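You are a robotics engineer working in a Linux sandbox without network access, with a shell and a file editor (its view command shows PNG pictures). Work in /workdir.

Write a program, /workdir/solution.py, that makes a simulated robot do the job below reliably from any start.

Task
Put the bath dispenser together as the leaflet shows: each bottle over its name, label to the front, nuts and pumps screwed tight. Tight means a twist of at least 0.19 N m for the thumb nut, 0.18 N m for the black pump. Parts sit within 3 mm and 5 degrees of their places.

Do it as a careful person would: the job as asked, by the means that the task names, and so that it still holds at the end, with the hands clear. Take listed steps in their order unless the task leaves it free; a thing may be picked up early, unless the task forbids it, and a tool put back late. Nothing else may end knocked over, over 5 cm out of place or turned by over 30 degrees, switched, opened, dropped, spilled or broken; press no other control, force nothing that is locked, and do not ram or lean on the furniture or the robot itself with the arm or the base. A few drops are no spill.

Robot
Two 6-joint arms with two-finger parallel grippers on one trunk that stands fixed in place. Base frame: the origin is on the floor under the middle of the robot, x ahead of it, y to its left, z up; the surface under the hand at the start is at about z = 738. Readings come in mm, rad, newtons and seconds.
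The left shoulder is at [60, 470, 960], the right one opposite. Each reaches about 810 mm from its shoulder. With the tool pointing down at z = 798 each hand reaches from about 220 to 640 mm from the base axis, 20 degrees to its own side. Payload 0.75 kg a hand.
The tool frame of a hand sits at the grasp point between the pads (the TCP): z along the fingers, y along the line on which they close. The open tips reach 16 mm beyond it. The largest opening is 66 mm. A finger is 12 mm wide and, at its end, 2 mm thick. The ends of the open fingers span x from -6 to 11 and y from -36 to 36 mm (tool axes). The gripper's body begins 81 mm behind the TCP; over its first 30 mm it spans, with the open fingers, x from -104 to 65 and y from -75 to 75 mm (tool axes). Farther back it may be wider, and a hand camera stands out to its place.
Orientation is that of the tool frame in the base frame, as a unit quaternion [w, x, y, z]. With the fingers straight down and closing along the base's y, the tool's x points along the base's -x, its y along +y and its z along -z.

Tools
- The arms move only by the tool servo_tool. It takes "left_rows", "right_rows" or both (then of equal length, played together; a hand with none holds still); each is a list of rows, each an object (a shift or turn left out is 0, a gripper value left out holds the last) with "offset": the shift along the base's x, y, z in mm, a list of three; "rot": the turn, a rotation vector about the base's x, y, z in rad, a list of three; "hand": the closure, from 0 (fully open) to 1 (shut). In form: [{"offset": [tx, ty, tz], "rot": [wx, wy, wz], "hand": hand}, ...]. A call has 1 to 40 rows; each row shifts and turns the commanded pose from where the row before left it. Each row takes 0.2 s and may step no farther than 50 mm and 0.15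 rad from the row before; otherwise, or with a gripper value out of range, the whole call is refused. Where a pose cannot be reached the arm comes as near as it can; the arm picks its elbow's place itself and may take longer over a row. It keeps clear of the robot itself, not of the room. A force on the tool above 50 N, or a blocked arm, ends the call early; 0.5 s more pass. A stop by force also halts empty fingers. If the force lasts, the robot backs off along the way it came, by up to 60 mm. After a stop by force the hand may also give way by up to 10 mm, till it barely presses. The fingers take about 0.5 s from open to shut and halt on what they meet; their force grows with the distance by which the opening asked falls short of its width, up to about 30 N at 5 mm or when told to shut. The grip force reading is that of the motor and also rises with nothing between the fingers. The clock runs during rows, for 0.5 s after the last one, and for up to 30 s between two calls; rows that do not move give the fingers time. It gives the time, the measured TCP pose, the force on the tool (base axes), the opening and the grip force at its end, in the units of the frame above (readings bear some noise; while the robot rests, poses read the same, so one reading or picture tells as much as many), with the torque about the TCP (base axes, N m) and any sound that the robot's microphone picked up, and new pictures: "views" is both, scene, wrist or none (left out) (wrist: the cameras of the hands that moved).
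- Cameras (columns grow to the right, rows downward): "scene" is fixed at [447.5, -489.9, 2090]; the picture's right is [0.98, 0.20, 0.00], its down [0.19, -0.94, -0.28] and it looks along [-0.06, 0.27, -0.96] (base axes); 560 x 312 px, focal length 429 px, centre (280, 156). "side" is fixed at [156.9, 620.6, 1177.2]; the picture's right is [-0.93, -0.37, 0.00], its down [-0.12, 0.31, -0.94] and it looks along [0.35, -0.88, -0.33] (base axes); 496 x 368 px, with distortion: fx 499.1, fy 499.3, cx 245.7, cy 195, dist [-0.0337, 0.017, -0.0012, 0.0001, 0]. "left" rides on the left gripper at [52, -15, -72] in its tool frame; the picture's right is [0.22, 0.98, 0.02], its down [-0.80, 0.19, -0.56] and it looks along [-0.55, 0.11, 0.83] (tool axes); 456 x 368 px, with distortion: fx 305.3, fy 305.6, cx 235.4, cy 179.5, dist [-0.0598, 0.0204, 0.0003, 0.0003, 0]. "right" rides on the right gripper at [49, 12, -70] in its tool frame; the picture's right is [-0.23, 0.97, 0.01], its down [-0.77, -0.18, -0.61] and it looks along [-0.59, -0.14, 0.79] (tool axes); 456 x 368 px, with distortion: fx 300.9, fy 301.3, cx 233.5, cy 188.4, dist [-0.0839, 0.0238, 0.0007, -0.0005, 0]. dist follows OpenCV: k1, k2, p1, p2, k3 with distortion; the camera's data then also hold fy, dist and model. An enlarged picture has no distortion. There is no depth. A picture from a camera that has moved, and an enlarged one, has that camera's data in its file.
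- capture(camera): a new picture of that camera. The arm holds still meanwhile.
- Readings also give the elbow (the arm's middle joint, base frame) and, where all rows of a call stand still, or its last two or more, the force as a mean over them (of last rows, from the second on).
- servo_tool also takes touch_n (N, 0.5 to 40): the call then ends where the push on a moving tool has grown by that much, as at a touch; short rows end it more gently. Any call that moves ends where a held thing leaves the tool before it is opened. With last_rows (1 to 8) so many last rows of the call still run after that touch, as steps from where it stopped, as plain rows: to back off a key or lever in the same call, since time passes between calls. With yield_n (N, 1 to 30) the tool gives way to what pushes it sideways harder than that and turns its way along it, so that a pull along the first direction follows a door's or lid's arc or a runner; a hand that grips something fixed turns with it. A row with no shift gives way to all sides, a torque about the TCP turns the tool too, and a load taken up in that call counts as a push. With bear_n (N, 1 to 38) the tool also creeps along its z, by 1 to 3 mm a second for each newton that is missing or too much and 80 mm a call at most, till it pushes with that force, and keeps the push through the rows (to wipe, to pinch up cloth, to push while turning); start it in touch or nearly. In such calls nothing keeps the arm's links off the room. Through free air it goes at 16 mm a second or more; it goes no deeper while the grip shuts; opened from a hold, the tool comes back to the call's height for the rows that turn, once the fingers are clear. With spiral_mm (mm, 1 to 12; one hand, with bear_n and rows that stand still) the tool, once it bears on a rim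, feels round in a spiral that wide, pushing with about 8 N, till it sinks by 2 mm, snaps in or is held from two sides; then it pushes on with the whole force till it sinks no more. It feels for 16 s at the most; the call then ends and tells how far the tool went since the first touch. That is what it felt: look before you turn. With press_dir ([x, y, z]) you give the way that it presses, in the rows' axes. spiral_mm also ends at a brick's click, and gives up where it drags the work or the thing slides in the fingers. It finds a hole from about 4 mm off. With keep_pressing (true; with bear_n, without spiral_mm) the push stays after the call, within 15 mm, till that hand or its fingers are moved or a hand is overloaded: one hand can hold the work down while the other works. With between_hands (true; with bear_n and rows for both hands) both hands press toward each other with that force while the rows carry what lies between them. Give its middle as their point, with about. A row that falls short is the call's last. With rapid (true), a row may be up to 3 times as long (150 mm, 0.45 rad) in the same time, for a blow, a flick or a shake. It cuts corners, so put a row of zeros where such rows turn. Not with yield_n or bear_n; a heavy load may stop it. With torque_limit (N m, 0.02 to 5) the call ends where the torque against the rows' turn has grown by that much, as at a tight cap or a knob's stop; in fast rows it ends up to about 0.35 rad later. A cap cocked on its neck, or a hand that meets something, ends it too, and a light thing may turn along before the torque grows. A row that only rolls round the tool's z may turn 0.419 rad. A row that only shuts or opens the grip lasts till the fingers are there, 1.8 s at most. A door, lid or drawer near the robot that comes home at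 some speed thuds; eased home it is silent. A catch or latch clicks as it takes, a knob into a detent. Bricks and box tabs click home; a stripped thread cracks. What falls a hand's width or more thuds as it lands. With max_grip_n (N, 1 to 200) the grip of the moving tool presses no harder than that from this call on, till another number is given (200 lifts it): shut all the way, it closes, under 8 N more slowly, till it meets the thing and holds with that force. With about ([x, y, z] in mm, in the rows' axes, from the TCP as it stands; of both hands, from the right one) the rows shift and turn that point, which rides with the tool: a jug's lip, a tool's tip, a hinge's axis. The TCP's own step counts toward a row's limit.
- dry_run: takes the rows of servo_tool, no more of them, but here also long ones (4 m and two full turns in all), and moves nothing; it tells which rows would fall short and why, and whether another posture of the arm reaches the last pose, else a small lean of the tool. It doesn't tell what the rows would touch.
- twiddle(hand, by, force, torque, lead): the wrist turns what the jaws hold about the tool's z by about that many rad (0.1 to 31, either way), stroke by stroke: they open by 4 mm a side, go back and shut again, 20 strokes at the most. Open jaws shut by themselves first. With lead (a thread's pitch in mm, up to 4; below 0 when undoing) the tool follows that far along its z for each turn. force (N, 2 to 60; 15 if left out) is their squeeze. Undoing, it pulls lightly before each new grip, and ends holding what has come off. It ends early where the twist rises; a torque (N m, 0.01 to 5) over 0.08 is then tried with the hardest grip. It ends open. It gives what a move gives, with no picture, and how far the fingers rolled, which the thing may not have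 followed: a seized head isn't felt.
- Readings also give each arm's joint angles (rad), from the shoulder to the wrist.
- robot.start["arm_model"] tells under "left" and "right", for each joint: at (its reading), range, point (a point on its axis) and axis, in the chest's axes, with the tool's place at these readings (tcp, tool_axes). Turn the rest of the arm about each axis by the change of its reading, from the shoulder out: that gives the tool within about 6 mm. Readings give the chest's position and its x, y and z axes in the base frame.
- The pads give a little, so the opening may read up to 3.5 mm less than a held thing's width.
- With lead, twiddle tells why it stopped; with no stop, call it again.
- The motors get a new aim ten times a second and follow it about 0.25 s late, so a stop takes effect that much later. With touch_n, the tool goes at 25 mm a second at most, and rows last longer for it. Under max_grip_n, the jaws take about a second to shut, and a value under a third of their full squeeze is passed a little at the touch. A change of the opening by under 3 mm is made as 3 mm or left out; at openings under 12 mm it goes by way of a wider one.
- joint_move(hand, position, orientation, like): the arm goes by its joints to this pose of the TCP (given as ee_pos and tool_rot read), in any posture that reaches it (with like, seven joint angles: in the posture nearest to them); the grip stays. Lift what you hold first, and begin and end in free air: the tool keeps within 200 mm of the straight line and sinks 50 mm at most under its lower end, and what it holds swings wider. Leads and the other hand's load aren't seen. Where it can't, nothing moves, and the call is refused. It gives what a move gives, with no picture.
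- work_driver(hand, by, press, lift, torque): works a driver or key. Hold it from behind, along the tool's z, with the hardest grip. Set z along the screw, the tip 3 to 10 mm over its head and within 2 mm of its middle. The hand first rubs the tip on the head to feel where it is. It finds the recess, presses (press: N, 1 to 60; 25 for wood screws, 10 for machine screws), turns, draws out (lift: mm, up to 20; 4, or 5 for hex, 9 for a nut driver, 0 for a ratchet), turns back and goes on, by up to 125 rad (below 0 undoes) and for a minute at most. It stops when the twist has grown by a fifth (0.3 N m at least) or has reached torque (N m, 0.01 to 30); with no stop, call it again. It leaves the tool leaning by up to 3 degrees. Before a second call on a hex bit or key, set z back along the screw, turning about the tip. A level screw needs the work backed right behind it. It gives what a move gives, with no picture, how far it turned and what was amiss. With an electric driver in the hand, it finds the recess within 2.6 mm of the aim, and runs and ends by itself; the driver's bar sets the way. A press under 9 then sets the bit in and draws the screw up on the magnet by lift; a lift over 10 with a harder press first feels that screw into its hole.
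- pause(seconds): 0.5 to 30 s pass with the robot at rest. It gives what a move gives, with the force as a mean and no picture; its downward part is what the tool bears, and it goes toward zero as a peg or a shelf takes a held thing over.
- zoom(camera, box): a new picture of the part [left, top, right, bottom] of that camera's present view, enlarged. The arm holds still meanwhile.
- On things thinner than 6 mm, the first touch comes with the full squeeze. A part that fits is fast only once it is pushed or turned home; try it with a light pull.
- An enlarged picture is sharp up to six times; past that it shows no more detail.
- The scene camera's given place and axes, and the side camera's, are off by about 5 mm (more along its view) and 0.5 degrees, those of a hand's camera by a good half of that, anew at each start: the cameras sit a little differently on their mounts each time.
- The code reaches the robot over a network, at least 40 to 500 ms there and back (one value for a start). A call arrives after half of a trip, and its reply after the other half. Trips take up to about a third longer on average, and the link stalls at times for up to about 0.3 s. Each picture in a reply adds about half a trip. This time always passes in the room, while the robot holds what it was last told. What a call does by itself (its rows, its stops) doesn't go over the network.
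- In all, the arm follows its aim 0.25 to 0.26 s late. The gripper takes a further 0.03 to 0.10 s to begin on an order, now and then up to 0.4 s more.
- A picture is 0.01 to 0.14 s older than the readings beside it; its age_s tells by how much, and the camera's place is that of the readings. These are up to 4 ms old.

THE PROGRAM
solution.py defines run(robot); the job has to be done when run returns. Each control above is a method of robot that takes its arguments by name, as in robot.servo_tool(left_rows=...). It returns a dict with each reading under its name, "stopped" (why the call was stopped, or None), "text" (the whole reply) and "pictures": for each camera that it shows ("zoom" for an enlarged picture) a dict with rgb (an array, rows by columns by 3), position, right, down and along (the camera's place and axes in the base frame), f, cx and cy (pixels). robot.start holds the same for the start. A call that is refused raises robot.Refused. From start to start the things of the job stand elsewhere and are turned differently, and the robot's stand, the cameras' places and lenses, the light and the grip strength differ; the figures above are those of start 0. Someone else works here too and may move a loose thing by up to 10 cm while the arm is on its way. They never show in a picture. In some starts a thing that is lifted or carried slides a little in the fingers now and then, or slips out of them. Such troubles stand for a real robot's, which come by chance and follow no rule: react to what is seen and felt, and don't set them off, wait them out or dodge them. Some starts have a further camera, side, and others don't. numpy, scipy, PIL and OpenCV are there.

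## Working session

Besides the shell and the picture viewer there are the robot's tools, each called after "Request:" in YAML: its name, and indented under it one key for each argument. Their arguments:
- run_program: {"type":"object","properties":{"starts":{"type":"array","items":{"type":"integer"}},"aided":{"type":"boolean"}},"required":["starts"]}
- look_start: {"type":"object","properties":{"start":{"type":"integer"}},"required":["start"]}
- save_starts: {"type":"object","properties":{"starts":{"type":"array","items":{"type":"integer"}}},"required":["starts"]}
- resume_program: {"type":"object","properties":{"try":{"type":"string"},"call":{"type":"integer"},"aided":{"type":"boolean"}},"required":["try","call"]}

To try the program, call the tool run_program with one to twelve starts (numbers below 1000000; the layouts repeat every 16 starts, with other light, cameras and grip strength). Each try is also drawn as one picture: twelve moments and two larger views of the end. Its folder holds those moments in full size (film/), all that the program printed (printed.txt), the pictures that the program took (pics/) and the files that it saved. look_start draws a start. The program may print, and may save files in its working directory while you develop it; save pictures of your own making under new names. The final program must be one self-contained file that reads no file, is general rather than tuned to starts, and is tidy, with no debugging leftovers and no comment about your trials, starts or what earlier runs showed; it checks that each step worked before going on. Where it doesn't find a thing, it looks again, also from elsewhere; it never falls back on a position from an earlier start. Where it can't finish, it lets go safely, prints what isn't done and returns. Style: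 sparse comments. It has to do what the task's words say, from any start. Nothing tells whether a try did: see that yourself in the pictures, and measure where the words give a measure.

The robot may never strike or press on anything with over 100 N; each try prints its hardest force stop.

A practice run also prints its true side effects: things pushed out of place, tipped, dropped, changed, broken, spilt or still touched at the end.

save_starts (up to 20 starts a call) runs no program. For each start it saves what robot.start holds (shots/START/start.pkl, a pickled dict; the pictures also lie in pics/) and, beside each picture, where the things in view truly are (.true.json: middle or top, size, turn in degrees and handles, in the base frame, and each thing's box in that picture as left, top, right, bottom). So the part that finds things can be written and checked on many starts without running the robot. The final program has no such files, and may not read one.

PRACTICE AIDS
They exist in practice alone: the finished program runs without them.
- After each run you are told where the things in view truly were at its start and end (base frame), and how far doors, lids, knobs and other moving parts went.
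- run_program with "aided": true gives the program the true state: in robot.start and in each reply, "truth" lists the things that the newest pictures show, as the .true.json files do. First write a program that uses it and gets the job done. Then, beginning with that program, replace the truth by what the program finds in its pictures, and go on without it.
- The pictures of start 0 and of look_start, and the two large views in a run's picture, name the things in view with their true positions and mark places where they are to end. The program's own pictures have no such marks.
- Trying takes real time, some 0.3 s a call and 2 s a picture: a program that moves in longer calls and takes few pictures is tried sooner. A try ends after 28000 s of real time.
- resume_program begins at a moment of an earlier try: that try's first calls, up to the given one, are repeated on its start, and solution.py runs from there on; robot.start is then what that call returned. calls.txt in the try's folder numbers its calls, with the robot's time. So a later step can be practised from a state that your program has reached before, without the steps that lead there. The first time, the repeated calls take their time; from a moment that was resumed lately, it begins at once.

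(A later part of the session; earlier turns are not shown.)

```bash
cd /workdir && wc -l src/*.py exp/*.py && cat exp/e6.py
```

```text
   154 src/a_geom.py
   219 src/b_camera.py
   134 src/c_shapes.py
    58 src/d_vision.py
   186 src/f_arm.py
   182 src/g_plan.py
    75 src/h_cell.py
    14 exp/a1.py
     9 exp/a2.py
    29 exp/a3.py
     9 exp/a4.py
    11 exp/a5.py
    64 exp/ba.py
    40 exp/base.py
    28 exp/cal_all.py
     5 exp/dev.py
    49 exp/devrun.py
    53 exp/e3.py
    47 exp/e4.py
    62 exp/e5.py
    91 exp/e6.py
    21 exp/e7.py
    81 exp/gps.py
    20 exp/kin.py
    12 exp/load.py
    17 exp/off.py
  1027 exp/sol.py
  2697 total
def setup(robot):
    C=Cell(robot); ov,views=C.calibrate(); tr=robot.start['truth']
    k=[t for t in tr if 'locking' in t['name']][0]['size'][0]/276
    C.things=from_truth(tr,k); K=lambda k:[t for t in C.things if t.kind==k]
    if not K('block'):
        p=np.array([t.place for t in K('pump')]); C.things.append(Thing('block',pose(p.mean(0)-Z*k*BLOCK_TOP,rot(Z*heading(p[2]-p[0]))),k))
    else: K('block')[0].T=K('block')[0].T@pose(R=rot(Z*PI/2))
    dz=C.table-K('bottle')[0].place[2]
    for t in C.things: t.T=shifted(t.T,dz*Z)
    S=K('stand')[0]; trace('stand',fit(S,[ov]+views,C.besides(S),STANDING+np.eye(7)[6]*0.02,reaches=(5,4,3,2,1,1)),k,S.scale)
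    for t in C.besides(S):
        t.scale=S.scale; T=t.T; trace('init',t.kind,fit(t,[ov]+views,C.besides(t),STANDING+np.eye(7)[2]*(t.kind=='plate'),reaches=(5,4,3,2,1,1)),rel(T,t.T))
    return C,S,K
def pick(C,arm,t,g):
    C.travel(arm,backed_off(t.T@g.T)); arm.open()
    v=arm.picture(t.surface()); T=t.T; trace('look',t.kind,arm.name,g.lean,g.width,fit(t,[v,C.from_above(t.surface())],C.besides(t),STANDING),rel(T,t.T))
    T=t.T@g.T; arm.open(g.opening); arm.slide(backed_off(T,8)); arm.settle(T,6,1.0); arm.lower(T[2,3])
    arm.shut(); arm.held,arm.grip=t,inv(arm.T)@t.T; arm.grip[1,3]=inv(g.T)[1,3]; arm.grip[:3,:3]=g.T[:3,:3].T
    trace('gripped',arm.width,rel(T,arm.T))
    arm.slide(shifted(arm.T,Z*LIFT[t.kind]*t.scale),0.3); trace('lifted',arm.width,arm.force); inhand(C,arm)
def inhand(C,arm):
    t=arm.held; v=arm.picture(t.surface(),8); T=t.T
    trace('inhand',fit(t,[v,C.from_above(t.surface())],C.besides(t),IN_HAND,arm.T@pose([PAD_X,0,TIP-3])),rel(T,t.T),'tilt',np.degrees(tilt_of(t.T))); arm.grip=inv(arm.T)@t.T
def stand(C,arm,S):
    T=S.T; trace('stand',fit(S,[arm.picture(),C.from_above(S.surface())],C.besides(S),STANDING,reaches=(4,3,2,1.4,1,.6,.4)),rel(T,S.T))
    for t in C.things:
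        if getattr(t,'on',0): t.T=S.T@inv(T)@t.T
def put(C,arm,S,local,entry,keys):
    t=arm.held; goal=lambda: pose(S.point(local[:3,3]),S.T[:3,:3]@local[:3,:3]); at=lambda h: shifted(goal(),h*Z)@inv(arm.grip)
    for i,(e,key) in enumerate(zip(entry,keys)):
        e*=S.scale; pts=lambda: apply(arm.grip,np.array(key)*t.scale)
        if i==0: C.travel(arm,at(e+16)); stand(C,arm,S)
        else: arm.slide(at(e+10),0.25)
        inhand(C,arm); ok=arm.settle(at(e),7,0.45,pts(),12); trace('aligned',ok,rel(goal(),t.T)); spy(apply(arm.T,pts()[0]),40,t.kind)
        left=arm.lower(at(max(e-9,-2))[2,3]); trace('entered',left,rel(goal(),t.T))
        if t.place[2]-goal()[2,3]>e-2.5: spy(apply(arm.T,pts()[0]),40,t.kind); raise Failed('blocked')
    if e>16: arm.slide(at(6),0.2)
    left=arm.lower(at(-2)[2,3]) if e>7 else left; trace('seated',left,rel(goal(),t.T),arm.force)
    t.on=1
    return goal()
def release(C,arm,g,goal):
    t=arm.held; arm.follow([arm.q]); arm.open(g.opening); arm.held=None; trace('opened',rel(goal,arm.T@arm.grip))
    arm.slide(backed_off(arm.T)); arm.open(); t.T=goal if t.kind!='pump' else t.T
    trace('placed',fit(t,[arm.picture(t.surface()),C.from_above(t.surface())],C.besides(t),STANDING+[0,0,3,0,0,0,0]),rel(goal,t.T)); spy(t.place,90,t.kind)
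def twist(arm,n=1):
    v=[]
    for i in range(n):
        if i: arm.send([{}])
        v.append(arm.torque@arm.T[:3,2]/arm.T[2,2])
    return np.array(v)
def screw(C,S,t,local):
    arm,lean,yaws=C.sweeps(t); trace('sweeps',arm.name,lean,len(yaws)*5); total=0; pitch=1 if t.kind=='nut' else 3
    up=lambda z,yaw: pose(np.r_[S.point(local)[:2],z],rot(Z*yaw)); t.T=up(t.place[2],yaw_of(t.T)); P=lambda y: t.T@screw_grasp(t,y,lean).T
    for i in range(40):
        ys=list(itertools.dropwhile(lambda y: not screw_grasp(t,y,lean).spares(t),yaws)); g=screw_grasp(t,ys[0],lean)
        if i==0 or t.kind=='pump':
            if i: arm.slide(backed_off(arm.T),0.8)
            C.travel(arm,backed_off(P(ys[0]))); arm.open(g.opening); stand(C,arm,S); t.T=up(t.place[2],yaw_of(t.T)); T=t.T
            trace(' seen',fit(t,[arm.picture(t.point([[0,0,15]]),40)],C.besides(t),np.array([.1,.1,3,.001,.001,.2*(t.kind=='pump'),0])),rel(T,t.T),'z',S.local(t.place)[2]); arm.slide(backed_off(P(ys[0]),5),0.7)
        else:
            arm.follow([arm.kin.joints(shifted(P(y),5*Z)) for y in yaws[::-1] if y>=here-0.01],2)
            if i%3==0: T=t.T; trace(' seen',fit(t,[arm.picture(t.surface())],C.besides(t),np.array([.05,.05,3,.001,.001,0,0])),rel(T,t.T),'z',S.local(t.place)[2])
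        T=P(ys[0]); arm.settle(T,4,1.0); arm.lower(T[2,3]); arm.shut(); T0=arm.T; w=arm.width
        c=t.place; A=arm.kin.tool(arm.q); path=lambda a: arm.kin.joints(shifted(turned(A,-Z*a,c),-Z*(pitch*a/2/PI+1.0)))
        o=arm.follow([path(a) for a in ys[0]-np.array(ys[1:])],1.0,torque_limit=0.12)
        done=lambda: (yaw_of(T0@inv(arm.T))+0.2)%(2*PI)-0.2
        trace('stroke',i,'%.0f of %.0f'%(np.degrees(done()),np.degrees(ys[0]-ys[-1])),twist(arm),w,arm.width,arm.force,apply(arm.T@inv(T0),c)-c); tight=False
        if o['stopped']:
            arm.send([{}]); trace('  after',apply(arm.T@inv(T0),c)-c,twist(arm),arm.force)
            while done()+0.05<ys[0]-ys[-1]+0.08 and not tight and arm.width>15:
                arm.follow([path(done()+0.08)],0.5); tw=twist(arm,4); tight=tw.mean()>0.29; trace('  step %.0f'%np.degrees(done()),tw,arm.width,apply(arm.T@inv(T0),c)-c); spy(c+10*Z,35,t.kind)
        a=done(); total+=a; here=ys[0]-a; t.T=shifted(turned(t.T,-Z*a,c),-Z*pitch*a/2/PI); lost=arm.width<15
        arm.follow([arm.q]); arm.open(g.opening)
        if tight or lost: break
    arm.slide(backed_off(arm.T)); arm.open(); trace('screwed',tight,total/2/PI); spy(c+10*Z,35,t.kind); stand(C,arm,S)
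    trace(' seen',fit(t,[arm.picture(t.point([[0,0,15]]),40)],C.besides(t),np.array([.1,.1,3,.001,.001,.2*(t.kind=='pump'),0])),'z',S.local(t.place)[2])
def bring(C,S,t,local,entry,keys):
    for leg in range(2):
        goal=pose(S.point(local[:3,3]),S.T[:3,:3]@local[:3,:3]); arm,g,to=C.legs(t,goal); pick(C,arm,t,g)
        if to is goal: release(C,arm,g,put(C,arm,S,local,entry,keys)); break
        T=to@inv(arm.grip); C.travel(arm,shifted(T,22*Z)); arm.settle(T,10,2); arm.lower(T[2,3]-2); release(C,arm,g,to)
def main(robot):
    C,S,K=setup(robot); r=C.arms['right']; o=['sha','con','bod']
    b=K('bottle')[1]; bring(C,S,b,pose((0,0,FLOOR)),[25],[[(25,25,0),(-25,-25,0)]])
    p=K('plate')[0]
    try: bring(C,S,p,pose((0,0,POST_TOP),rot(Z*PI*(p.T[1,0]>0))),[27,15],[[(122,0,0),(-122,0,0)]]*2)
    except Failed as e:
        trace('FAILED',e)
        if 'reach' not in str(e): raise
    t=K('pump')[1]; bring(C,S,t,pose((0,0,FLOOR+NECK_TOP-12),S.T[:3,:3].T@t.T[:3,:3]),[12+TUBE,12],[[(0,0,-TUBE)],[(0,0,0)]]); screw(C,S,t,(0,0,0))
    t=min(K('nut'),key=lambda n:n.place[0]); bring(C,S,t,pose((STUD_X,0,STUD_TOP-4.5),S.T[:3,:3].T@t.T[:3,:3]),[4.5],[[(0,0,0)]]); screw(C,S,t,(STUD_X,0,0))
```

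```bash
cd /workdir && cat src/a_geom.py src/f_arm.py
```

```text
"""Assembles the bath dispenser: bottles, locking plate, thumb nuts, pumps.

Lengths are in mm and angles in rad; poses are 4x4 matrices in the base frame.
"""
import itertools

import cv2
import numpy as np
from scipy.spatial.transform import Rotation

X, Y, Z = np.eye(3)
PI = np.pi


class Failed(Exception):
    """A step did not work."""


# ---------------------------------------------------------------- geometry

def norm(v):
    return np.linalg.norm(v, axis=-1)


def unit(v):
    return v / np.maximum(norm(v), 1e-9)[..., None]


def wrap(angle, period=2 * PI):
    return (angle + period / 2) % period - period / 2


def heading(v):
    return np.arctan2(v[1], v[0])


def level(angle):
    return np.stack([np.cos(angle), np.sin(angle), np.zeros_like(angle)], -1)


def rot(vector):
    return cv2.Rodrigues(np.asarray(vector, float))[0]


def rotvec(R):
    return Rotation.from_matrix(R[:3, :3]).as_rotvec()


def pose(p=(0, 0, 0), R=np.eye(3)):
    T = np.eye(4)
    T[:3, :3], T[:3, 3] = R, p
    return T


def inv(T):
    return pose(-T[:3, :3].T @ T[:3, 3], T[:3, :3].T)


def apply(T, points):
    return np.asarray(points, float) @ T[:3, :3].T + T[:3, 3]


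def shifted(T, by):
    return pose(T[:3, 3] + by, T[:3, :3])


def turned(T, vector, about):
    R = rot(vector)
    return pose(about - R @ about, R) @ T


def aligning(a, b):
    """Rotation vector that takes direction a to direction b."""
    axis = np.cross(a, b)
    return unit(axis) * np.arctan2(norm(axis), a @ b)


def yaw_of(T):
    return heading(T[:3, 0])


def tilt_of(T):
    return np.arccos(np.clip(T[2, 2], -1, 1))


def tool_axes(yaw, lean=0.0, side=0.0):
    """Fingers down, then leaned so that they point along yaw; side leans them across it."""
    return rot(Z * yaw) @ rot(-Y * lean) @ rot(X * side) @ np.diag([-1.0, 1, -1])


# ---------------------------------------------------------------- kinematics

UPPER_ARM = np.array([59.55, 0, 300])
FOREARM, HAND = 300.0, 199.8
BEND = np.arctan2(UPPER_ARM[0], UPPER_ARM[2])
FLANGE = np.array([[0, 0, 1], [0, 1, 0], [-1, 0, 0.0]])
Q_MIN = np.array([-2.0, -1.2, 0.42, -2.0, 0.2, -2.98])
Q_MAX = np.array([2.0, 1.17, 2.75, 2.0, 2.12, 2.98])


def chain(q):
    """Tool pose, elbow and wrist relative to the shoulder."""
    waist = rot(Z * q[0])
    elbow = waist @ rot(Y * q[1]) @ UPPER_ARM
    R = waist @ rot(Y * (q[1] + q[2] - PI / 2))
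    wrist = elbow + R[:, 0] * FOREARM
    R = R @ rot(X * q[3]) @ rot(Y * q[4]) @ rot(X * q[5])
    return pose(wrist + R[:, 0] * HAND, R @ FLANGE), elbow, wrist


def unchain(T):
    """Joint angles for a tool pose relative to the shoulder; too far gives a straight arm."""
    wrist = T[:3, 3] - T[:3, 2] * HAND
    upper = norm(UPPER_ARM)
    fold = np.arccos(np.clip((wrist @ wrist - upper ** 2 - FOREARM ** 2) / (2 * upper * FOREARM), -1, 1))
    lift = (np.arctan2(norm(wrist[:2]), wrist[2]) - BEND
            - np.arctan2(FOREARM * np.sin(fold), upper + FOREARM * np.cos(fold)))
    M = (rot(Z * heading(wrist)) @ rot(Y * (lift + fold + BEND - PI / 2))).T @ T[:3, :3] @ FLANGE.T
    return np.array([heading(wrist), lift, fold + BEND, np.arctan2(M[1, 0], -M[2, 0]),
                     np.arccos(np.clip(M[0, 0], -1, 1)), np.arctan2(M[0, 1], M[0, 2])])


def within_limits(q, margin=0.0):
    return bool(np.all(q > Q_MIN + margin) and np.all(q < Q_MAX - margin))


class Kinematics:
    """Maps motor readings to true poses. The errors: joint zeros, base tilt and shift, sag, camera mount."""
    SPREAD = np.r_[0.03, 0.01, 0.015, 0.05, 0.03, 0.03, 0.008, 0.008, 1.5, 1.5, 1.5, 0.003, 0.003,
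                   3, 3, 3, 0.005, 0.005, 0.005]
    LENS = np.array([50.0, 0, -70])

    def __init__(self, shoulder, errors=np.zeros(19)):
        e = errors * self.SPREAD
        self.shoulder, self.errors, self.zeros, self.sag = shoulder, errors, e[:6], e[11:13]
        self.base = turned(pose(shoulder + e[8:11]), np.r_[e[6:8], 0], shoulder - 127 * Z)
        self.mount = turned(pose(e[13:16]), e[16:19], self.LENS)

    def bent(self, q):
        pitch = q[1] + q[2] + q[4] * np.cos(q[3])
        return self.zeros + [0, self.sag[0] * np.sin(q[1] + BEND), 0, 0, self.sag[1] * np.sin(pitch), 0]

    def tool(self, q):
        return self.base @ chain(q + self.bent(q))[0]

    def joints(self, T):
        q = unchain(inv(self.base) @ T)
        return q - self.bent(q - self.zeros)

    def as_read(self, q):
        return shifted(chain(q)[0], self.shoulder)

    def camera(self, q, given):
        return self.tool(q) @ self.mount @ inv(self.as_read(q)) @ given
# ---------------------------------------------------------------- one arm

OPEN, TIP, PAD_X, REACH = 66.0, 16.0, 2.5, 595.0
SHOULDER_JOINT = np.eye(6)[1]
FINGER = np.array([[[x, y, z] for x in np.linspace(*xs, 5) for y in ys]
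                   for z, xs, ys in ((TIP, (-3, 8), (0, 2)), (-50, (-28, 28), (6, 31)))])


def balls(xs, ys, zs, radius):
    return [[x, y, z, radius] for x in xs for y in ys for z in zs]


HAND_BALLS = np.array(
    balls((-12, 15), np.linspace(-64, 64, 9), (-87,), 14) + balls((0,), (0,), range(-115, -221, -21), 33)
    + balls((-92,), (-12, 12), (-118,), 16) + balls((-70, -45), (-12, 12), (-128,), 16)
    + balls((42, 56), (-14, 0, 14), (-80,), 14))


def fingers(width, shares=(0, 1)):
    one = np.concatenate([FINGER[0] + s * (FINGER[1] - FINGER[0]) for s in shares]) + Y * width / 2
    return np.array([one, one * (1, -1, 1)])


def between(a, b, share):
    return pose(a[:3, 3] + share * (b - a)[:3, 3], rot(share * rotvec(b @ inv(a))) @ a[:3, :3])


class Arm:
    """Moves by true poses, making up for the sag and the friction of the joints."""
    FRICTION = np.array([0.001, 0.012, 0.005, 0.002, 0.002, 0.002])

    def __init__(self, cell, name):
        self.cell, self.robot, self.name, self.side = cell, cell.robot, name, 1 if name == 'right' else -1
        start = self.robot.start
        self.kin = Kinematics(np.array([60, -470.0 * self.side, 960]))
        self.held = self.grip = None
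        self.play = np.zeros(6)
        self.read(start)
        self.optics = start['pictures'][name]
        self.lens = inv(self.kin.as_read(self.q)) @ View(self.optics).given

    def read(self, reply):
        angles = np.array(reply[self.name + '_joint angles'])
        self.q = angles[[0, 1, 3, 4, 5, 6]] * [self.side, 1, 1, self.side, 1, self.side]
        self.rounding = reply[self.name + '_ee_pos'] - self.kin.as_read(self.q)[:3, 3]
        self.width = reply[self.name + '_grip_width']
        self.force = np.array(reply[self.name + '_contact_force'])
        self.torque = np.array(reply[self.name + '_ft_torque'])
        if self.held:
            self.held.T = self.T @ self.grip

    @property
    def T(self):
        return shifted(self.kin.tool(self.q), self.rounding)

    def wrist(self, T):
        return T[:3, 3] - HAND * T[:3, 2] - self.kin.base[:3, 3]

    def solve(self, T, margin=0.0):
        """Joint angles for a pose, or None."""
        if norm(self.wrist(T)) > REACH - 50 * margin:
            return None
        q = self.kin.joints(T)
        return q if within_limits(q, margin) else None

    def pulled_in(self, T, reach=REACH):
        wrist = self.wrist(T)
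        excess = norm(wrist[:2]) - np.sqrt(max(reach ** 2 - wrist[2] ** 2, 0))
        return shifted(T, -level(heading(wrist)) * max(excess, 0))

    def body(self, q, width):
        """Balls (x, y, z, radius) that cover the fingers, the hand and the forearm."""
        T, elbow, wrist = chain(q + self.kin.bent(q))
        pads = fingers(width, (0, 0.06, 0.13, 0.22, 0.33, 0.47, 0.62, 0.8, 1)).reshape(-1, 3)
        centres = np.r_[apply(T, np.r_[pads, HAND_BALLS[:, :3]]), np.linspace(wrist, elbow, 10)]
        return np.c_[apply(self.kin.base, centres), np.r_[np.zeros(len(pads)), HAND_BALLS[:, 3], np.full(10, 30)]]

    def aim(self, q):
        return q - [0, 0.015 * np.sin(q[1] + BEND) + 0.006, 0.008, 0, 0, 0] + self.play

    def send(self, rows, **options):
        for first in range(0, len(rows), 40):
            reply = self.robot.servo_tool(**{self.name + '_rows': rows[first:first + 40]}, **options)
            for arm in self.cell.arms.values():
                arm.read(reply)
            if reply['stopped']:
                self.play = self.play + self.q - self.aim(self.q)
                break
        return reply

    def rows(self, aims, stride=1):
        poses, rows = [self.kin.as_read(q) for q in aims], []
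        for a, b in zip(poses, poses[1:]):
            shift, turn = (b - a)[:3, 3], rotvec(b @ inv(a))
            parts = int(max(norm(shift) / 49, norm(turn) / 0.148) / stride) + 1
            rows += [{'offset': (shift / parts).tolist(), 'rot': (turn / parts).tolist()} for _ in range(parts)]
        return rows

    def follow(self, path, pace=1.0, **options):
        """Goes through a list of joint angles, gently at both ends; returns the last reply."""
        path = np.array([self.q] + list(path))
        poses = [self.kin.as_read(q) for q in path]
        folding = np.abs(np.diff(path[:, 2])) / np.clip(0.1 * path[1:, 2] - 0.02, 0.03, 0.2)
        run = np.cumsum([0] + [max(norm((b - a)[:3, 3]) / 32, norm(rotvec(b @ inv(a))) / 0.105, fold, 1e-6)
                               for a, b, fold in zip(poses, poses[1:], folding)])
        count = int(np.ceil(run[-1] / pace + np.clip(run[-1] / pace, 1, 2)))
        speeds = np.minimum(3, np.minimum(np.arange(count), np.arange(count)[::-1]) + 1)
        marks = np.cumsum(speeds) / speeds.sum() * run[-1]
        aims, last = [self.aim(self.q)], self.q
        self.play = self.play * (np.ptp(path, axis=0) > 0)
        for q in np.array([np.interp(marks, run, column) for column in path.T]).T:
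            self.play, last = np.clip(self.play + 16 * (q - last), -self.FRICTION, self.FRICTION), q
            aims.append(self.aim(q))
        # The controller ignores tiny steps, so the last row takes a larger one within the shoulder's friction.
        aims[-2][1] -= np.copysign(3.0, self.play[1]) / norm(poses[-1][:3, 3] - self.kin.shoulder)
        if pace > 1:
            options['rapid'] = True
        return self.send(self.rows(aims, 3 if pace > 1 else 1), **options)

    def line(self, a, b):
        count = int(max(norm((b - a)[:3, 3]) / 10, norm(rotvec(b @ inv(a))) / 0.08)) + 1
        return [self.kin.joints(self.pulled_in(between(a, b, (i + 1) / count))) for i in range(count)]

    def slide(self, T, pace=0.4):
        return self.follow(self.line(self.kin.tool(self.q), shifted(T, -self.rounding)), pace)

    def lever(self):
        return norm((self.T[:3, 3] - self.kin.shoulder)[:2])

    def settle(self, T, above=0.0, tolerance=0.8, points=((PAD_X, 0, TIP),), tries=8):
        """Lines the given points of the tool up so that the shoulder alone lowers them to where T puts them.
        Small errors are taken up by the wrist, whose steps are the finest."""
        T = self.kin.tool(self.kin.joints(T) - SHOULDER_JOINT * above / self.lever())

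        def gap(a, b):
            return np.r_[((apply(b, points) - apply(a, points)) * (1, 1, 0.3)).ravel(), 25 * rotvec(b @ inv(a))]

        for _ in range(tries):
            here, error = self.kin.tool(self.q), gap(self.T, T)
            slopes = np.array([gap(here, self.kin.tool(self.q + e)) for e in np.eye(6) * 1e-4]).T / 1e-4
            sink = slopes[:, 1] @ error / (slopes[:, 1] @ slopes[:, 1])
            aside = norm((error - sink * slopes[:, 1]).reshape(-1, 3))
            trace('settle %.1f %.1f %.1f' % (aside[:-1].max(), aside[-1] / 25 * 57.3, sink * self.lever()))  #D
            if aside.max() < tolerance and abs(sink) * self.lever() < 1 + 0.3 * above:
                return True
            for free in [1, 3, 4, 5], [0, 1, 3, 4, 5], [1, 2, 3, 4, 5], list(range(6)):
                step = np.zeros(6)
                step[free] = np.linalg.lstsq(slopes[:, free], error, rcond=None)[0]
                if norm(error - slopes @ step) < 0.6 * tolerance:
                    break
            step[1] *= abs(step[1]) * self.lever() > 0.8 + 0.25 * above
            self.follow([self.q + step * (np.abs(step) > 0.0008)], 0.4)
        return False

    def lower(self, z, press=6.0):
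        """Lowers the tool to a height by the shoulder; gives up once it presses. Returns what is left."""
        owed = 0.0
        while self.T[2, 3] > z + 0.6 and owed < press:
            before = self.T[2, 3]
            step = min(before - z, 8, press + 2 - owed)
            if self.follow([self.q + SHOULDER_JOINT * step / self.lever()], 0.2)['stopped']:
                return self.T[2, 3] - z
            owed = max(owed + step - (before - self.T[2, 3]), 0)
            trace('lower %.1f owed %.1f' % (self.T[2, 3] - z, owed), self.force)  #D
        self.play[1] += max(owed - 2, 0) / self.lever()
        return self.T[2, 3] - z

    def shut(self):
        self.send([{'hand': 1.0}])

    def open(self, width=OPEN):
        return self.send([{'hand': float(np.clip(1 - width / OPEN, 0, 1))}])

    def picture(self, points=None, margin=12):
        """An undistorted picture, enlarged to the given points, with the fingers masked."""
        size = np.array(self.optics['rgb'].shape[1::-1], float)
        box = np.r_[0, 0, size]
        if points is not None:
            plain = View(self.optics)
            plain.T = self.T @ self.kin.mount @ self.lens
            box = plain.box_around(points, margin)
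        view = View(self.robot.zoom(camera=self.name, box=box.tolist())['pictures']['zoom'], self)
        view.T = self.kin.camera(self.q, view.given)
        for finger in fingers(self.width - 2, (-0.015, 1)):
            view.cover(apply(self.T, finger))
        return view
```

```bash
cd /workdir && cat src/b_camera.py src/c_shapes.py src/d_vision.py
```

```text
# ---------------------------------------------------------------- pictures

def blur(image, sigma):
    return cv2.GaussianBlur(image, (0, 0), sigma)


def sample(image, uv):
    uv = uv.astype(np.float32)
    return cv2.remap(image, uv[..., 0], uv[..., 1], cv2.INTER_LINEAR)


class View:
    """An undistorted picture; T is the best known pose of its camera."""

    def __init__(self, data, arm=None):
        u, _, vt = np.linalg.svd(np.array([data['right'], data['down'], data['along']]).T)
        self.given = self.T = pose(data['position'], u @ vt)
        self.rgb, self.f = np.asarray(data['rgb']), data['f']
        self.centre = np.array([data['cx'], data['cy']]) - 0.5
        self.valid = np.pad(np.ones(np.array(self.rgb.shape[:2]) - 4, np.uint8), 2)
        self.name, self.q = (arm.name, arm.q) if arm else ('scene', None)

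    @property
    def eye(self):
        return self.T[:3, 3]

    def depth(self, points):
        return (points - self.eye) @ self.T[:3, 2]

    def pixels(self, points):
        c = (points - self.eye) @ self.T[:3, :3]
        return self.centre + self.f * c[..., :2] / np.maximum(c[..., 2:], 1.0)

    def shows(self, points):
        uv = self.pixels(np.asarray(points, float)).reshape(1, -1, 2)
        return sample(self.valid, uv)[0] > 0

    def cover(self, points):
        cv2.fillConvexPoly(self.valid, cv2.convexHull(self.pixels(points).round().astype(np.int32)), 0)

    def cover_balls(self, balls):
        for (u, v), r in zip(self.pixels(balls[:, :3]), (balls[:, 3] + 8) * self.f / self.depth(balls[:, :3])):
            cv2.circle(self.valid, (int(u), int(v)), int(r), 0, -1)

    def box_around(self, points, margin):
        size = np.array(self.valid.shape[::-1], float)
        uv, pad = self.pixels(points), margin * self.f / np.maximum(self.depth(points), 60)[:, None]
        low, high = np.clip((uv - pad).min(0), 0, size), np.clip((uv + pad).max(0), 0, size)
        part = size * np.clip(((high - low) / size).max(), 1 / 6, 1)
        corner = np.clip((low + high - part) / 2, 0, size - part)
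        return np.r_[corner, np.minimum(corner + part, size)]

    def smooth(self, sigma):
        return blur(16 * np.sqrt(self.rgb.astype(np.float32) + 8), max(sigma, 0.7))

    def colours(self, points):
        return sample(self.rgb, self.pixels(points)[None])[0].astype(float)

    def flattened(self, image, corner, shape, z, step=1.0):
        """The image as seen on the level plane z (rows along y), and where it is valid."""
        K = np.array([[self.f, 0, self.centre[0]], [0, self.f, self.centre[1]], [0, 0, 1]])
        H = K @ self.T[:3, :3].T @ np.c_[X * step, Y * step, np.r_[corner, z] - self.eye]
        flat, valid = [cv2.warpPerspective(a, H, tuple(shape), flags=cv2.INTER_LINEAR | cv2.WARP_INVERSE_MAP)
                       for a in (image, self.valid.astype(np.float32))]
        ahead = H[2, 0] * np.arange(shape[0]) + H[2, 1] * np.arange(shape[1])[:, None] + H[2, 2] > 0
        return flat, (valid > 0.99) & ahead


def stitched(tiles):
    """One large view from enlarged pictures of the same camera."""
    f = tiles[0].f
    spans = np.array([(c - t.centre) * f / t.f for t in tiles for c in (0, np.array(t.valid.shape[::-1]))])
    centre, size = -spans.min(0), tuple(np.ptp(spans, axis=0).astype(int))
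    total, count = np.zeros(size[::-1] + (3,), np.float32), np.zeros(size[::-1], np.float32)
    for t in tiles:
        M = np.c_[np.eye(2) * f / t.f, centre - t.centre * f / t.f]
        inside = cv2.warpAffine(t.valid.astype(np.float32), M, size) > 0.99
        total += cv2.warpAffine(t.rgb, M, size, flags=cv2.INTER_CUBIC) * inside[..., None]
        count += inside
    whole = tiles[0]
    whole.rgb = (total / np.maximum(count, 1)[..., None]).round().astype(np.uint8)
    whole.centre, whole.valid = centre, (count > 0).astype(np.uint8)
    return whole


# ---------------------------------------------------------------- calibration on the veins of the table top

AREA_CORNER, AREA_SIZE = np.array([170, -680]), np.array([740, 1300])


def veins(view, corner, shape, z):
    grey = view.rgb.astype(np.float32).mean(2)
    flat, valid = view.flattened(grey, corner, shape, z)
    if valid.any():
        valid &= blur(flat, 1) > 0.45 * np.percentile(flat[valid], 70)
    valid = cv2.erode(valid.astype(np.uint8), np.ones((5, 5))).astype(np.float32)
    flat = np.log(flat + 8) * valid
    fine, coarse = [blur(flat, s) / (blur(valid, s) + 1e-6) for s in (1, 4)]
    band = (fine - coarse) * valid
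    return band / np.sqrt(blur(band * band, 4) + 1e-4), valid


def match_patches(image, chart, usable, half, reach, step):
    """Rows of (place in the image, place in the chart)."""
    cover = cv2.boxFilter(usable, -1, (2 * half + 1,) * 2)
    rim, pairs = half + reach, []
    for y in range(rim, image.shape[0] - rim - 1, step):
        for x in range(rim, image.shape[1] - rim - 1, step):
            if cover[y, x] < 0.8:
                continue
            score = cv2.matchTemplate(chart[y - rim:y + rim + 1, x - rim:x + rim + 1],
                                      image[y - half:y + half + 1, x - half:x + half + 1], cv2.TM_CCORR_NORMED)
            _, best, _, (i, j) = cv2.minMaxLoc(score)
            if best < 0.4 or not (0 < i < 2 * reach and 0 < j < 2 * reach):
                continue
            s = score[j - 1:j + 2, i - 1:i + 2]
            mixed = (s[0, 2] + s[2, 0] - s[0, 0] - s[2, 2]) / 4
            curve = np.array([[2 * best - s[1, 0] - s[1, 2], mixed], [mixed, 2 * best - s[0, 1] - s[2, 1]]])
            if np.linalg.det(curve) > 1e-6:
                d = np.linalg.solve(curve, [(s[1, 2] - s[1, 0]) / 2, (s[2, 1] - s[0, 1]) / 2])
                if np.abs(d).max() < 1.2:
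                    pairs.append([x, y, x + i - reach + d[0], y + j - reach + d[1]])
    return np.array(pairs).reshape(-1, 4)


class Calibration:
    """Fits the arms' errors, the scene camera's pose and the table's height to matched veins."""
    SCENE_SPREAD = np.r_[5, 5, 7, 0.008, 0.008, 0.008, 10]
    SLACK = np.r_[0.3, 0.3, 0.3, 0.001, 0.001, 0.001]
    ROUGH_TABLE = 740.0

    def __init__(self, overview, arms):
        self.arms, self.given, self.x, self.sights = arms, overview.given, np.zeros(7), []
        self.chart, self.charted = veins(overview, AREA_CORNER, AREA_SIZE, self.ROUGH_TABLE)
        self.scene, self.table = self.unpack(self.x)

    def unpack(self, x):
        e = x * self.SCENE_SPREAD
        return pose(self.given[:3, 3] + e[:3], rot(e[3:6]) @ self.given[:3, :3]), self.ROUGH_TABLE + e[6]

    def on_table(self, spots, x):
        scene, table = self.unpack(x)
        rays = apply(inv(self.given), spots) @ scene[:3, :3].T
        return scene[:3, 3] + rays * (table - scene[2, 3]) / rays[:, 2:]

    def add(self, view):
        """Matches a hand picture to the chart; tells whether that worked."""
        believed = view.T
        low = np.clip(view.eye[:2] - 420 - AREA_CORNER, 0, AREA_SIZE - 200).astype(int)
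        high = np.minimum(low + 840, AREA_SIZE)
        window = np.s_[low[1]:high[1], low[0]:high[0]]
        sight = None
        for half, reach, step, tolerance in (20, 55, 18, 2.5), (14, 6, 14, 1.0), (12, 3, 10, 0.7):
            image, valid = veins(view, AREA_CORNER + low, high - low, self.ROUGH_TABLE)
            pairs = match_patches(image, self.chart[window], valid * self.charted[window], half, reach, step)
            sight = None
            if len(pairs) < 12:
                break
            good = cv2.findHomography(pairs[:, :2], pairs[:, 2:], cv2.RANSAC, tolerance, maxIters=20000)[1]
            pairs = pairs[good[:, 0] > 0]
            if len(pairs) < 12:
                break
            seen, spots = [np.c_[p + AREA_CORNER + low, np.full(len(p), self.ROUGH_TABLE)]
                           for p in (pairs[:, :2], pairs[:, 2:])]
            back = inv(view.T)
            seen = apply(back, seen)
            r, t = cv2.solvePnPRefineLM(spots, seen[:, :2] / seen[:, 2:], np.eye(3), None,
                                        rotvec(back).reshape(3, 1), back[:3, 3:].copy())
            view.T = inv(pose(t[:, 0], rot(r[:, 0])))
            sight = dict(name=view.name, q=view.q, given=view.given, seen=seen, spots=spots, slack=np.zeros(6))
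        near = norm(view.eye - believed[:3, 3]) < 70 and norm(rotvec(inv(view.T) @ believed)) < 0.25
        view.T = believed
        if sight is None or len(sight['spots']) < 60 or not near:
            return False
        self.sights.append(sight)
        return True

    def linearise(self, sight, variants, robust):
        """Weighted misfit of one picture and its slopes by the shared and by its own unknowns."""
        cameras = [k.camera(sight['q'], sight['given']) for k in variants]
        moves = np.array([inv(cameras[0]) @ c for c in cameras[1:]])
        by_arm = np.c_[moves[:, :3, 3], Rotation.from_matrix(moves[:, :3, :3]).as_rotvec()].T / 1e-3
        seen = sight['seen']

        def misfit(x, move):
            c = apply(inv(cameras[0] @ pose(move[:3], rot(move[3:]))), self.on_table(sight['spots'], x))
            return (c[:, :2] / c[:, 2:] * seen[:, 2:] - seen[:, :2]).ravel()

        slack = sight['slack'] * self.SLACK
        r = misfit(self.x, slack)
        by_scene = np.array([misfit(self.x + e, slack) - r for e in np.eye(7) * 1e-3]).T / 1e-3
        by_move = np.array([misfit(self.x, slack + e) - r for e in np.eye(6) * 1e-5]).T / 1e-5
        w = (1 / np.sqrt(0.36 + 2.25 * robust * r * r))[:, None]
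        return r * w[:, 0], np.c_[by_scene, by_move @ by_arm] * w, by_move * self.SLACK * w

    def solve(self, rounds=6):
        n = len(Kinematics.SPREAD)
        index = {name: np.r_[:7, 7 + i * n:7 + (i + 1) * n] for i, name in enumerate(self.arms)}
        x = np.concatenate([self.x] + [arm.kin.errors for arm in self.arms.values()])
        for left in range(rounds, 0, -1):
            variants = {name: [Kinematics(arm.kin.shoulder, arm.kin.errors + e) for e in np.eye(n + 1, n, -1) * 1e-3]
                        for name, arm in self.arms.items()}
            H, b, own = np.eye(len(x)), -x, []
            for sight in self.sights:
                i = index[sight['name']]
                r, shared, mine = self.linearise(sight, variants[sight['name']], left < 4)
                C = np.linalg.inv(mine.T @ mine + np.eye(6) / max(1, sight['slack'] @ sight['slack'] / 9))
                B, g = shared.T @ mine, -mine.T @ r - sight['slack'] / max(1, sight['slack'] @ sight['slack'] / 9)
                H[np.ix_(i, i)] += shared.T @ shared - B @ C @ B.T
                b[i] -= shared.T @ r + B @ C @ g
                own.append((sight, i, C, B, g))
            step = np.linalg.solve(H, b)
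            x = x + step
            for sight, i, C, B, g in own:
                sight['slack'] += C @ (g - B.T @ step[i])
            self.x = x[:7]
            for name, arm in self.arms.items():
                arm.kin = Kinematics(arm.kin.shoulder, x[index[name][7:]])
        self.scene, self.table = self.unpack(self.x)
# ---------------------------------------------------------------- shapes

class Shape:
    """Upright blocks and cylinders: their edges, to be seen, and their planes, to hide and to hit things."""
    SIDES = 12

    def __init__(self, spacing=2.5):
        self.spacing = spacing
        self.lines, self.marks = np.zeros((0, 4, 3)), np.zeros((0, 2))
        self.planes = np.zeros((0, self.SIDES + 2, 4))

    def edge(self, points, along, face, other, sharp, rounding):
        self.lines = np.r_[self.lines, np.stack(np.broadcast_arrays(points, along, face, other), 1)]
        self.marks = np.r_[self.marks, np.tile([sharp and not rounding, rounding], (len(points), 1))]

    def spaced(self, a, b):
        n = max(1, int(round(norm(b - a) / self.spacing)))
        return a + (np.arange(n)[:, None] + 0.5) / n * (b - a)

    def solid(self, at, reach, low, high):
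        normals = np.r_[level(np.arange(self.SIDES) * 2 * PI / self.SIDES), [Z, -Z]]
        offsets = normals @ at + np.r_[reach(normals[:-2]), high, -low]
        self.planes = np.r_[self.planes, np.c_[normals, -offsets][None]]

    def block(self, length, width, low, high, at=(0, 0), rounding=0.0, hollow=False):
        at, half = np.r_[at, 0], np.array([length / 2, width / 2, 0])
        inner = half - rounding * (X + Y)
        for out in X, Y, -X, -Y:
            along = np.cross(Z, out)
            a, b = at + (out - along) * inner, at + (out + along) * inner
            self.edge(self.spaced(a, b) + (high - rounding) * Z, along, Z, Z if hollow else out, True, rounding)
            if not hollow:
                self.edge(self.spaced(a, b) + (low + rounding) * Z, along, -Z, out, True, rounding)
                self.edge(b + self.spaced((low + rounding) * Z, (high - rounding) * Z), Z, out, along, True, rounding)
        if not hollow:
            self.solid(at, lambda n: np.abs(n) @ inner + 0.7 * rounding, low + 0.3 * rounding, high - 0.3 * rounding)
        return self

    def cylinder(self, radius, low, high, at=(0, 0), rounding=0.0, hollow=False):
        at, n = np.r_[at, 0], max(12, int(2 * PI * radius / self.spacing))
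        out = level(np.arange(n) * 2 * PI / n)
        self.edge(at + out * (radius - rounding) + (high - rounding) * Z, np.cross(Z, out),
                  Z, Z if hollow else out, True, rounding)
        if not hollow:
            self.edge(at + out * radius + low * Z, np.cross(Z, out), -Z, out, True, 0)
            for way in Z, -Z:
                self.edge(at + self.spaced(low * Z, (high - rounding) * Z), way, 0 * Z, 0 * Z, False, radius)
            self.solid(at, lambda n: np.full(len(n), 0.965 * radius - 0.2 * rounding), low, high - 0.3 * rounding)
        return self

    def sticker(self, width, low, high, y):
        corners = np.array([[-width / 2, y, low], [width / 2, y, low], [width / 2, y, high], [-width / 2, y, high]])
        for a, b in zip(corners, np.roll(corners, 1, 0)):
            self.edge(self.spaced(a, b), unit(b - a), -Y, -Y, True, 0)
        return self

    def outline(self, eye):
        """Points of the edges that face the eye, and their directions."""
        points, along, face, other = self.lines.transpose(1, 0, 2)
        ray = eye - points
        a, b = (face * ray).sum(1) > 0, (other * ray).sum(1) >= 0
        use = (a != b) | (a & (self.marks[:, 0] > 0))
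        out = unit(np.cross(along[use], ray[use]))
        out *= np.where((out * (face + other)[use]).sum(1) < 0, -1, 1)[:, None]
        return points[use] + out * self.marks[use, 1:], along[use]

    def hides(self, points, eye, margin):
        start = self.planes[..., :3] @ points.T + self.planes[..., 3:] - margin
        slope = self.planes[..., :3] @ (eye - points).T + 1e-9
        t = -start / slope
        return (np.where(slope < 0, t, 0).max(1) < np.where(slope > 0, t, 1).min(1)).any(0)

    def distance(self, points):
        return (self.planes[..., :3] @ points.T + self.planes[..., 3:]).max(1).min(0)


# Proportions of the parts, which all share one scale. Fronts face local -y; a pump's spout points along local x.
PITCH, STUD_X = 72.0, 122.3
SLAB_TOP, FLOOR, POST_TOP, STUD_TOP = 40.0, 14.8, 121.0, 136.0
BODY_TOP, NECK_TOP = 105.3, 133.3
PLATE_THICK, NUT_TOP, BLOCK_TOP, COLLAR_TOP, PUMP_TOP, TUBE = 5.0, 16.0, 105.0, 19.0, 41.5, 88.5


def make_shapes():
    stand, plate = Shape().block(280, 90, 0, SLAB_TOP), Shape().block(276.5, 44, 0, PLATE_THICK)
    for x in -PITCH, 0, PITCH:
        stand.block(52.4, 52.4, FLOOR, SLAB_TOP, (x, 0), hollow=True)
        plate.cylinder(13.5, 0, PLATE_THICK, (x, 0), hollow=True)
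    for x in -STUD_X, STUD_X:
        stand.cylinder(7, SLAB_TOP, POST_TOP, (x, 0)).cylinder(2.9, POST_TOP, STUD_TOP, (x, 0), rounding=0.8)
        plate.cylinder(4, 0, PLATE_THICK, (x, 0), hollow=True)
    return dict(
        stand=stand, plate=plate, block=Shape().block(230, 70, 0, BLOCK_TOP),
        bottle=Shape(2).block(50, 50, -0.5, BODY_TOP, rounding=6).cylinder(11.6, BODY_TOP, NECK_TOP)
        .cylinder(7.4, 0, NECK_TOP, hollow=True).sticker(40.4, 35.5, 96.5, -25.3),
        nut=Shape(1.2).cylinder(12.7, 4.5, NUT_TOP).cylinder(7, 0, 4.5).cylinder(3.3, 0, NUT_TOP, hollow=True),
        pump=Shape(1.5).cylinder(16.1, 0, COLLAR_TOP, rounding=2.6).cylinder(13.4, 27.3, PUMP_TOP, rounding=3)
        .block(22, 7, 31, 38, (21, 0), rounding=3.4).cylinder(2.5, -TUBE, 0),
        spout=Shape().block(16, 9, 26, 41, (26, 0)))


SHAPES = make_shapes()


class Thing:
    def __init__(self, kind, T, scale=1.0):
        self.kind, self.shape, self.T, self.scale = kind, SHAPES[kind], T, scale

    def at(self, T):
        return Thing(self.kind, T, self.scale)

    @property
    def place(self):
        return self.T[:3, 3]

    def local(self, points):
        return (points - self.place) @ self.T[:3, :3] / self.scale

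    def point(self, local):
        return apply(self.T, np.asarray(local, float) * self.scale)

    def outline(self, eye):
        points, along = self.shape.outline(self.local(eye))
        return self.point(points), along @ self.T[:3, :3].T

    def hides(self, points, eye, margin=-0.3):
        return self.shape.hides(self.local(points), self.local(eye), margin)

    def distance(self, points):
        return self.shape.distance(self.local(points)) * self.scale

    def surface(self):
        lines, rounding = self.shape.lines[::3], self.shape.marks[::3, 1:]
        return self.point(lines[:, 0] + unit(lines[:, 2] + lines[:, 3]) * rounding)
# ---------------------------------------------------------------- fitting shapes to pictures

def seen_edges(view, thing, others):
    points, along = thing.outline(view.eye)
    keep = view.shows(points)
    for other in [thing] + others:
        if keep.any():
            keep[keep] = ~other.hides(points[keep], view.eye, -0.3 if other is thing else 0.8)
    return points[keep], along[keep]


def find_edges(view, points, along, reach):
    """For each point: the direction across its edge, how far off the seen edge lies, and a weight."""
    across = unit(np.cross(along, points - view.eye))
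    pixel = np.median(view.depth(points)) / view.f
    reach = max(reach, 1.2 * pixel)
    step = max(reach / 8, 0.5 * pixel)
    n = int(2 * reach / step) + 3
    offsets = np.arange(-n, n + 1) * step
    grid = (points[:, None, None] + along[:, None, None] * np.linspace(-1.2, 1.2, 5)[:, None, None]
            + across[:, None, None] * offsets[:, None])
    image = view.smooth(0.6 * step / pixel)
    profile = sample(image, view.pixels(grid).reshape(len(points), -1, 2)).reshape(grid.shape).mean(1)
    slope = norm(profile[:, 2:] - profile[:, :-2])
    left, middle, right = slope[:, :-2], slope[:, 1:-1], slope[:, 2:]
    worth = np.sqrt(middle) * (middle > left) * (middle >= right) * np.exp(-0.5 * (offsets[2:-2] / reach) ** 2)
    pick = np.arange(len(points)), worth.argmax(1)
    fraction = (right - left)[pick] / np.maximum(2 * (2 * middle - left - right)[pick], 1e-6)
    strength = middle[pick] * (worth[pick] > 0)
    grain = 4 * np.percentile(slope, 30) + 0.5
    return across, offsets[2:-2][pick[1]] + step * np.clip(fraction, -1, 1), strength ** 2 / (strength ** 2 + grain ** 2)


def fit(thing, views, others, spread, pivot=None, reaches=(3, 3, 2, 1.4, 1, 0.6, 0.4)):
    """Moves a thing onto its edges in the views; spread tells how freely it shifts, turns and grows
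    in the pivot's frame. Returns the share of the edge points that were found, and their number."""
    pivot = pose(thing.place) if pivot is None else pivot
    held, scale, total = inv(pivot) @ thing.T, thing.scale, np.zeros(7)
    prior = np.diag(1 / np.maximum(spread, 1e-6) ** 2)
    for reach in reaches:
        rows = []
        for view in views:
            points, along = seen_edges(view, thing, others)
            if len(points) > 5:
                across, off, weight = find_edges(view, points, along, reach)
                slopes = np.c_[across @ pivot[:3, :3], np.cross(points - pivot[:3, 3], across) @ pivot[:3, :3],
                               ((points - thing.place) * across).sum(1)]
                rows.append((slopes, off, weight))
        if not rows:
            return 0.0, 0
        slopes, off, weight = map(np.concatenate, zip(*rows))
        step = np.zeros(7)
        for _ in range(4):
            w = weight / (1 + (2 * (off - slopes @ step) / reach) ** 2) / max(reach, 0.6) ** 2
            step = np.linalg.solve(slopes.T @ (slopes * w[:, None]) + prior, slopes.T @ (w * off) - prior @ total)
        total += step
        thing.T, thing.scale = pivot @ pose(total[:3], rot(total[3:6])) @ held, scale * (1 + total[6])
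    return float(np.mean(weight * (np.abs(off - slopes @ step) < 0.7))), len(off)
```

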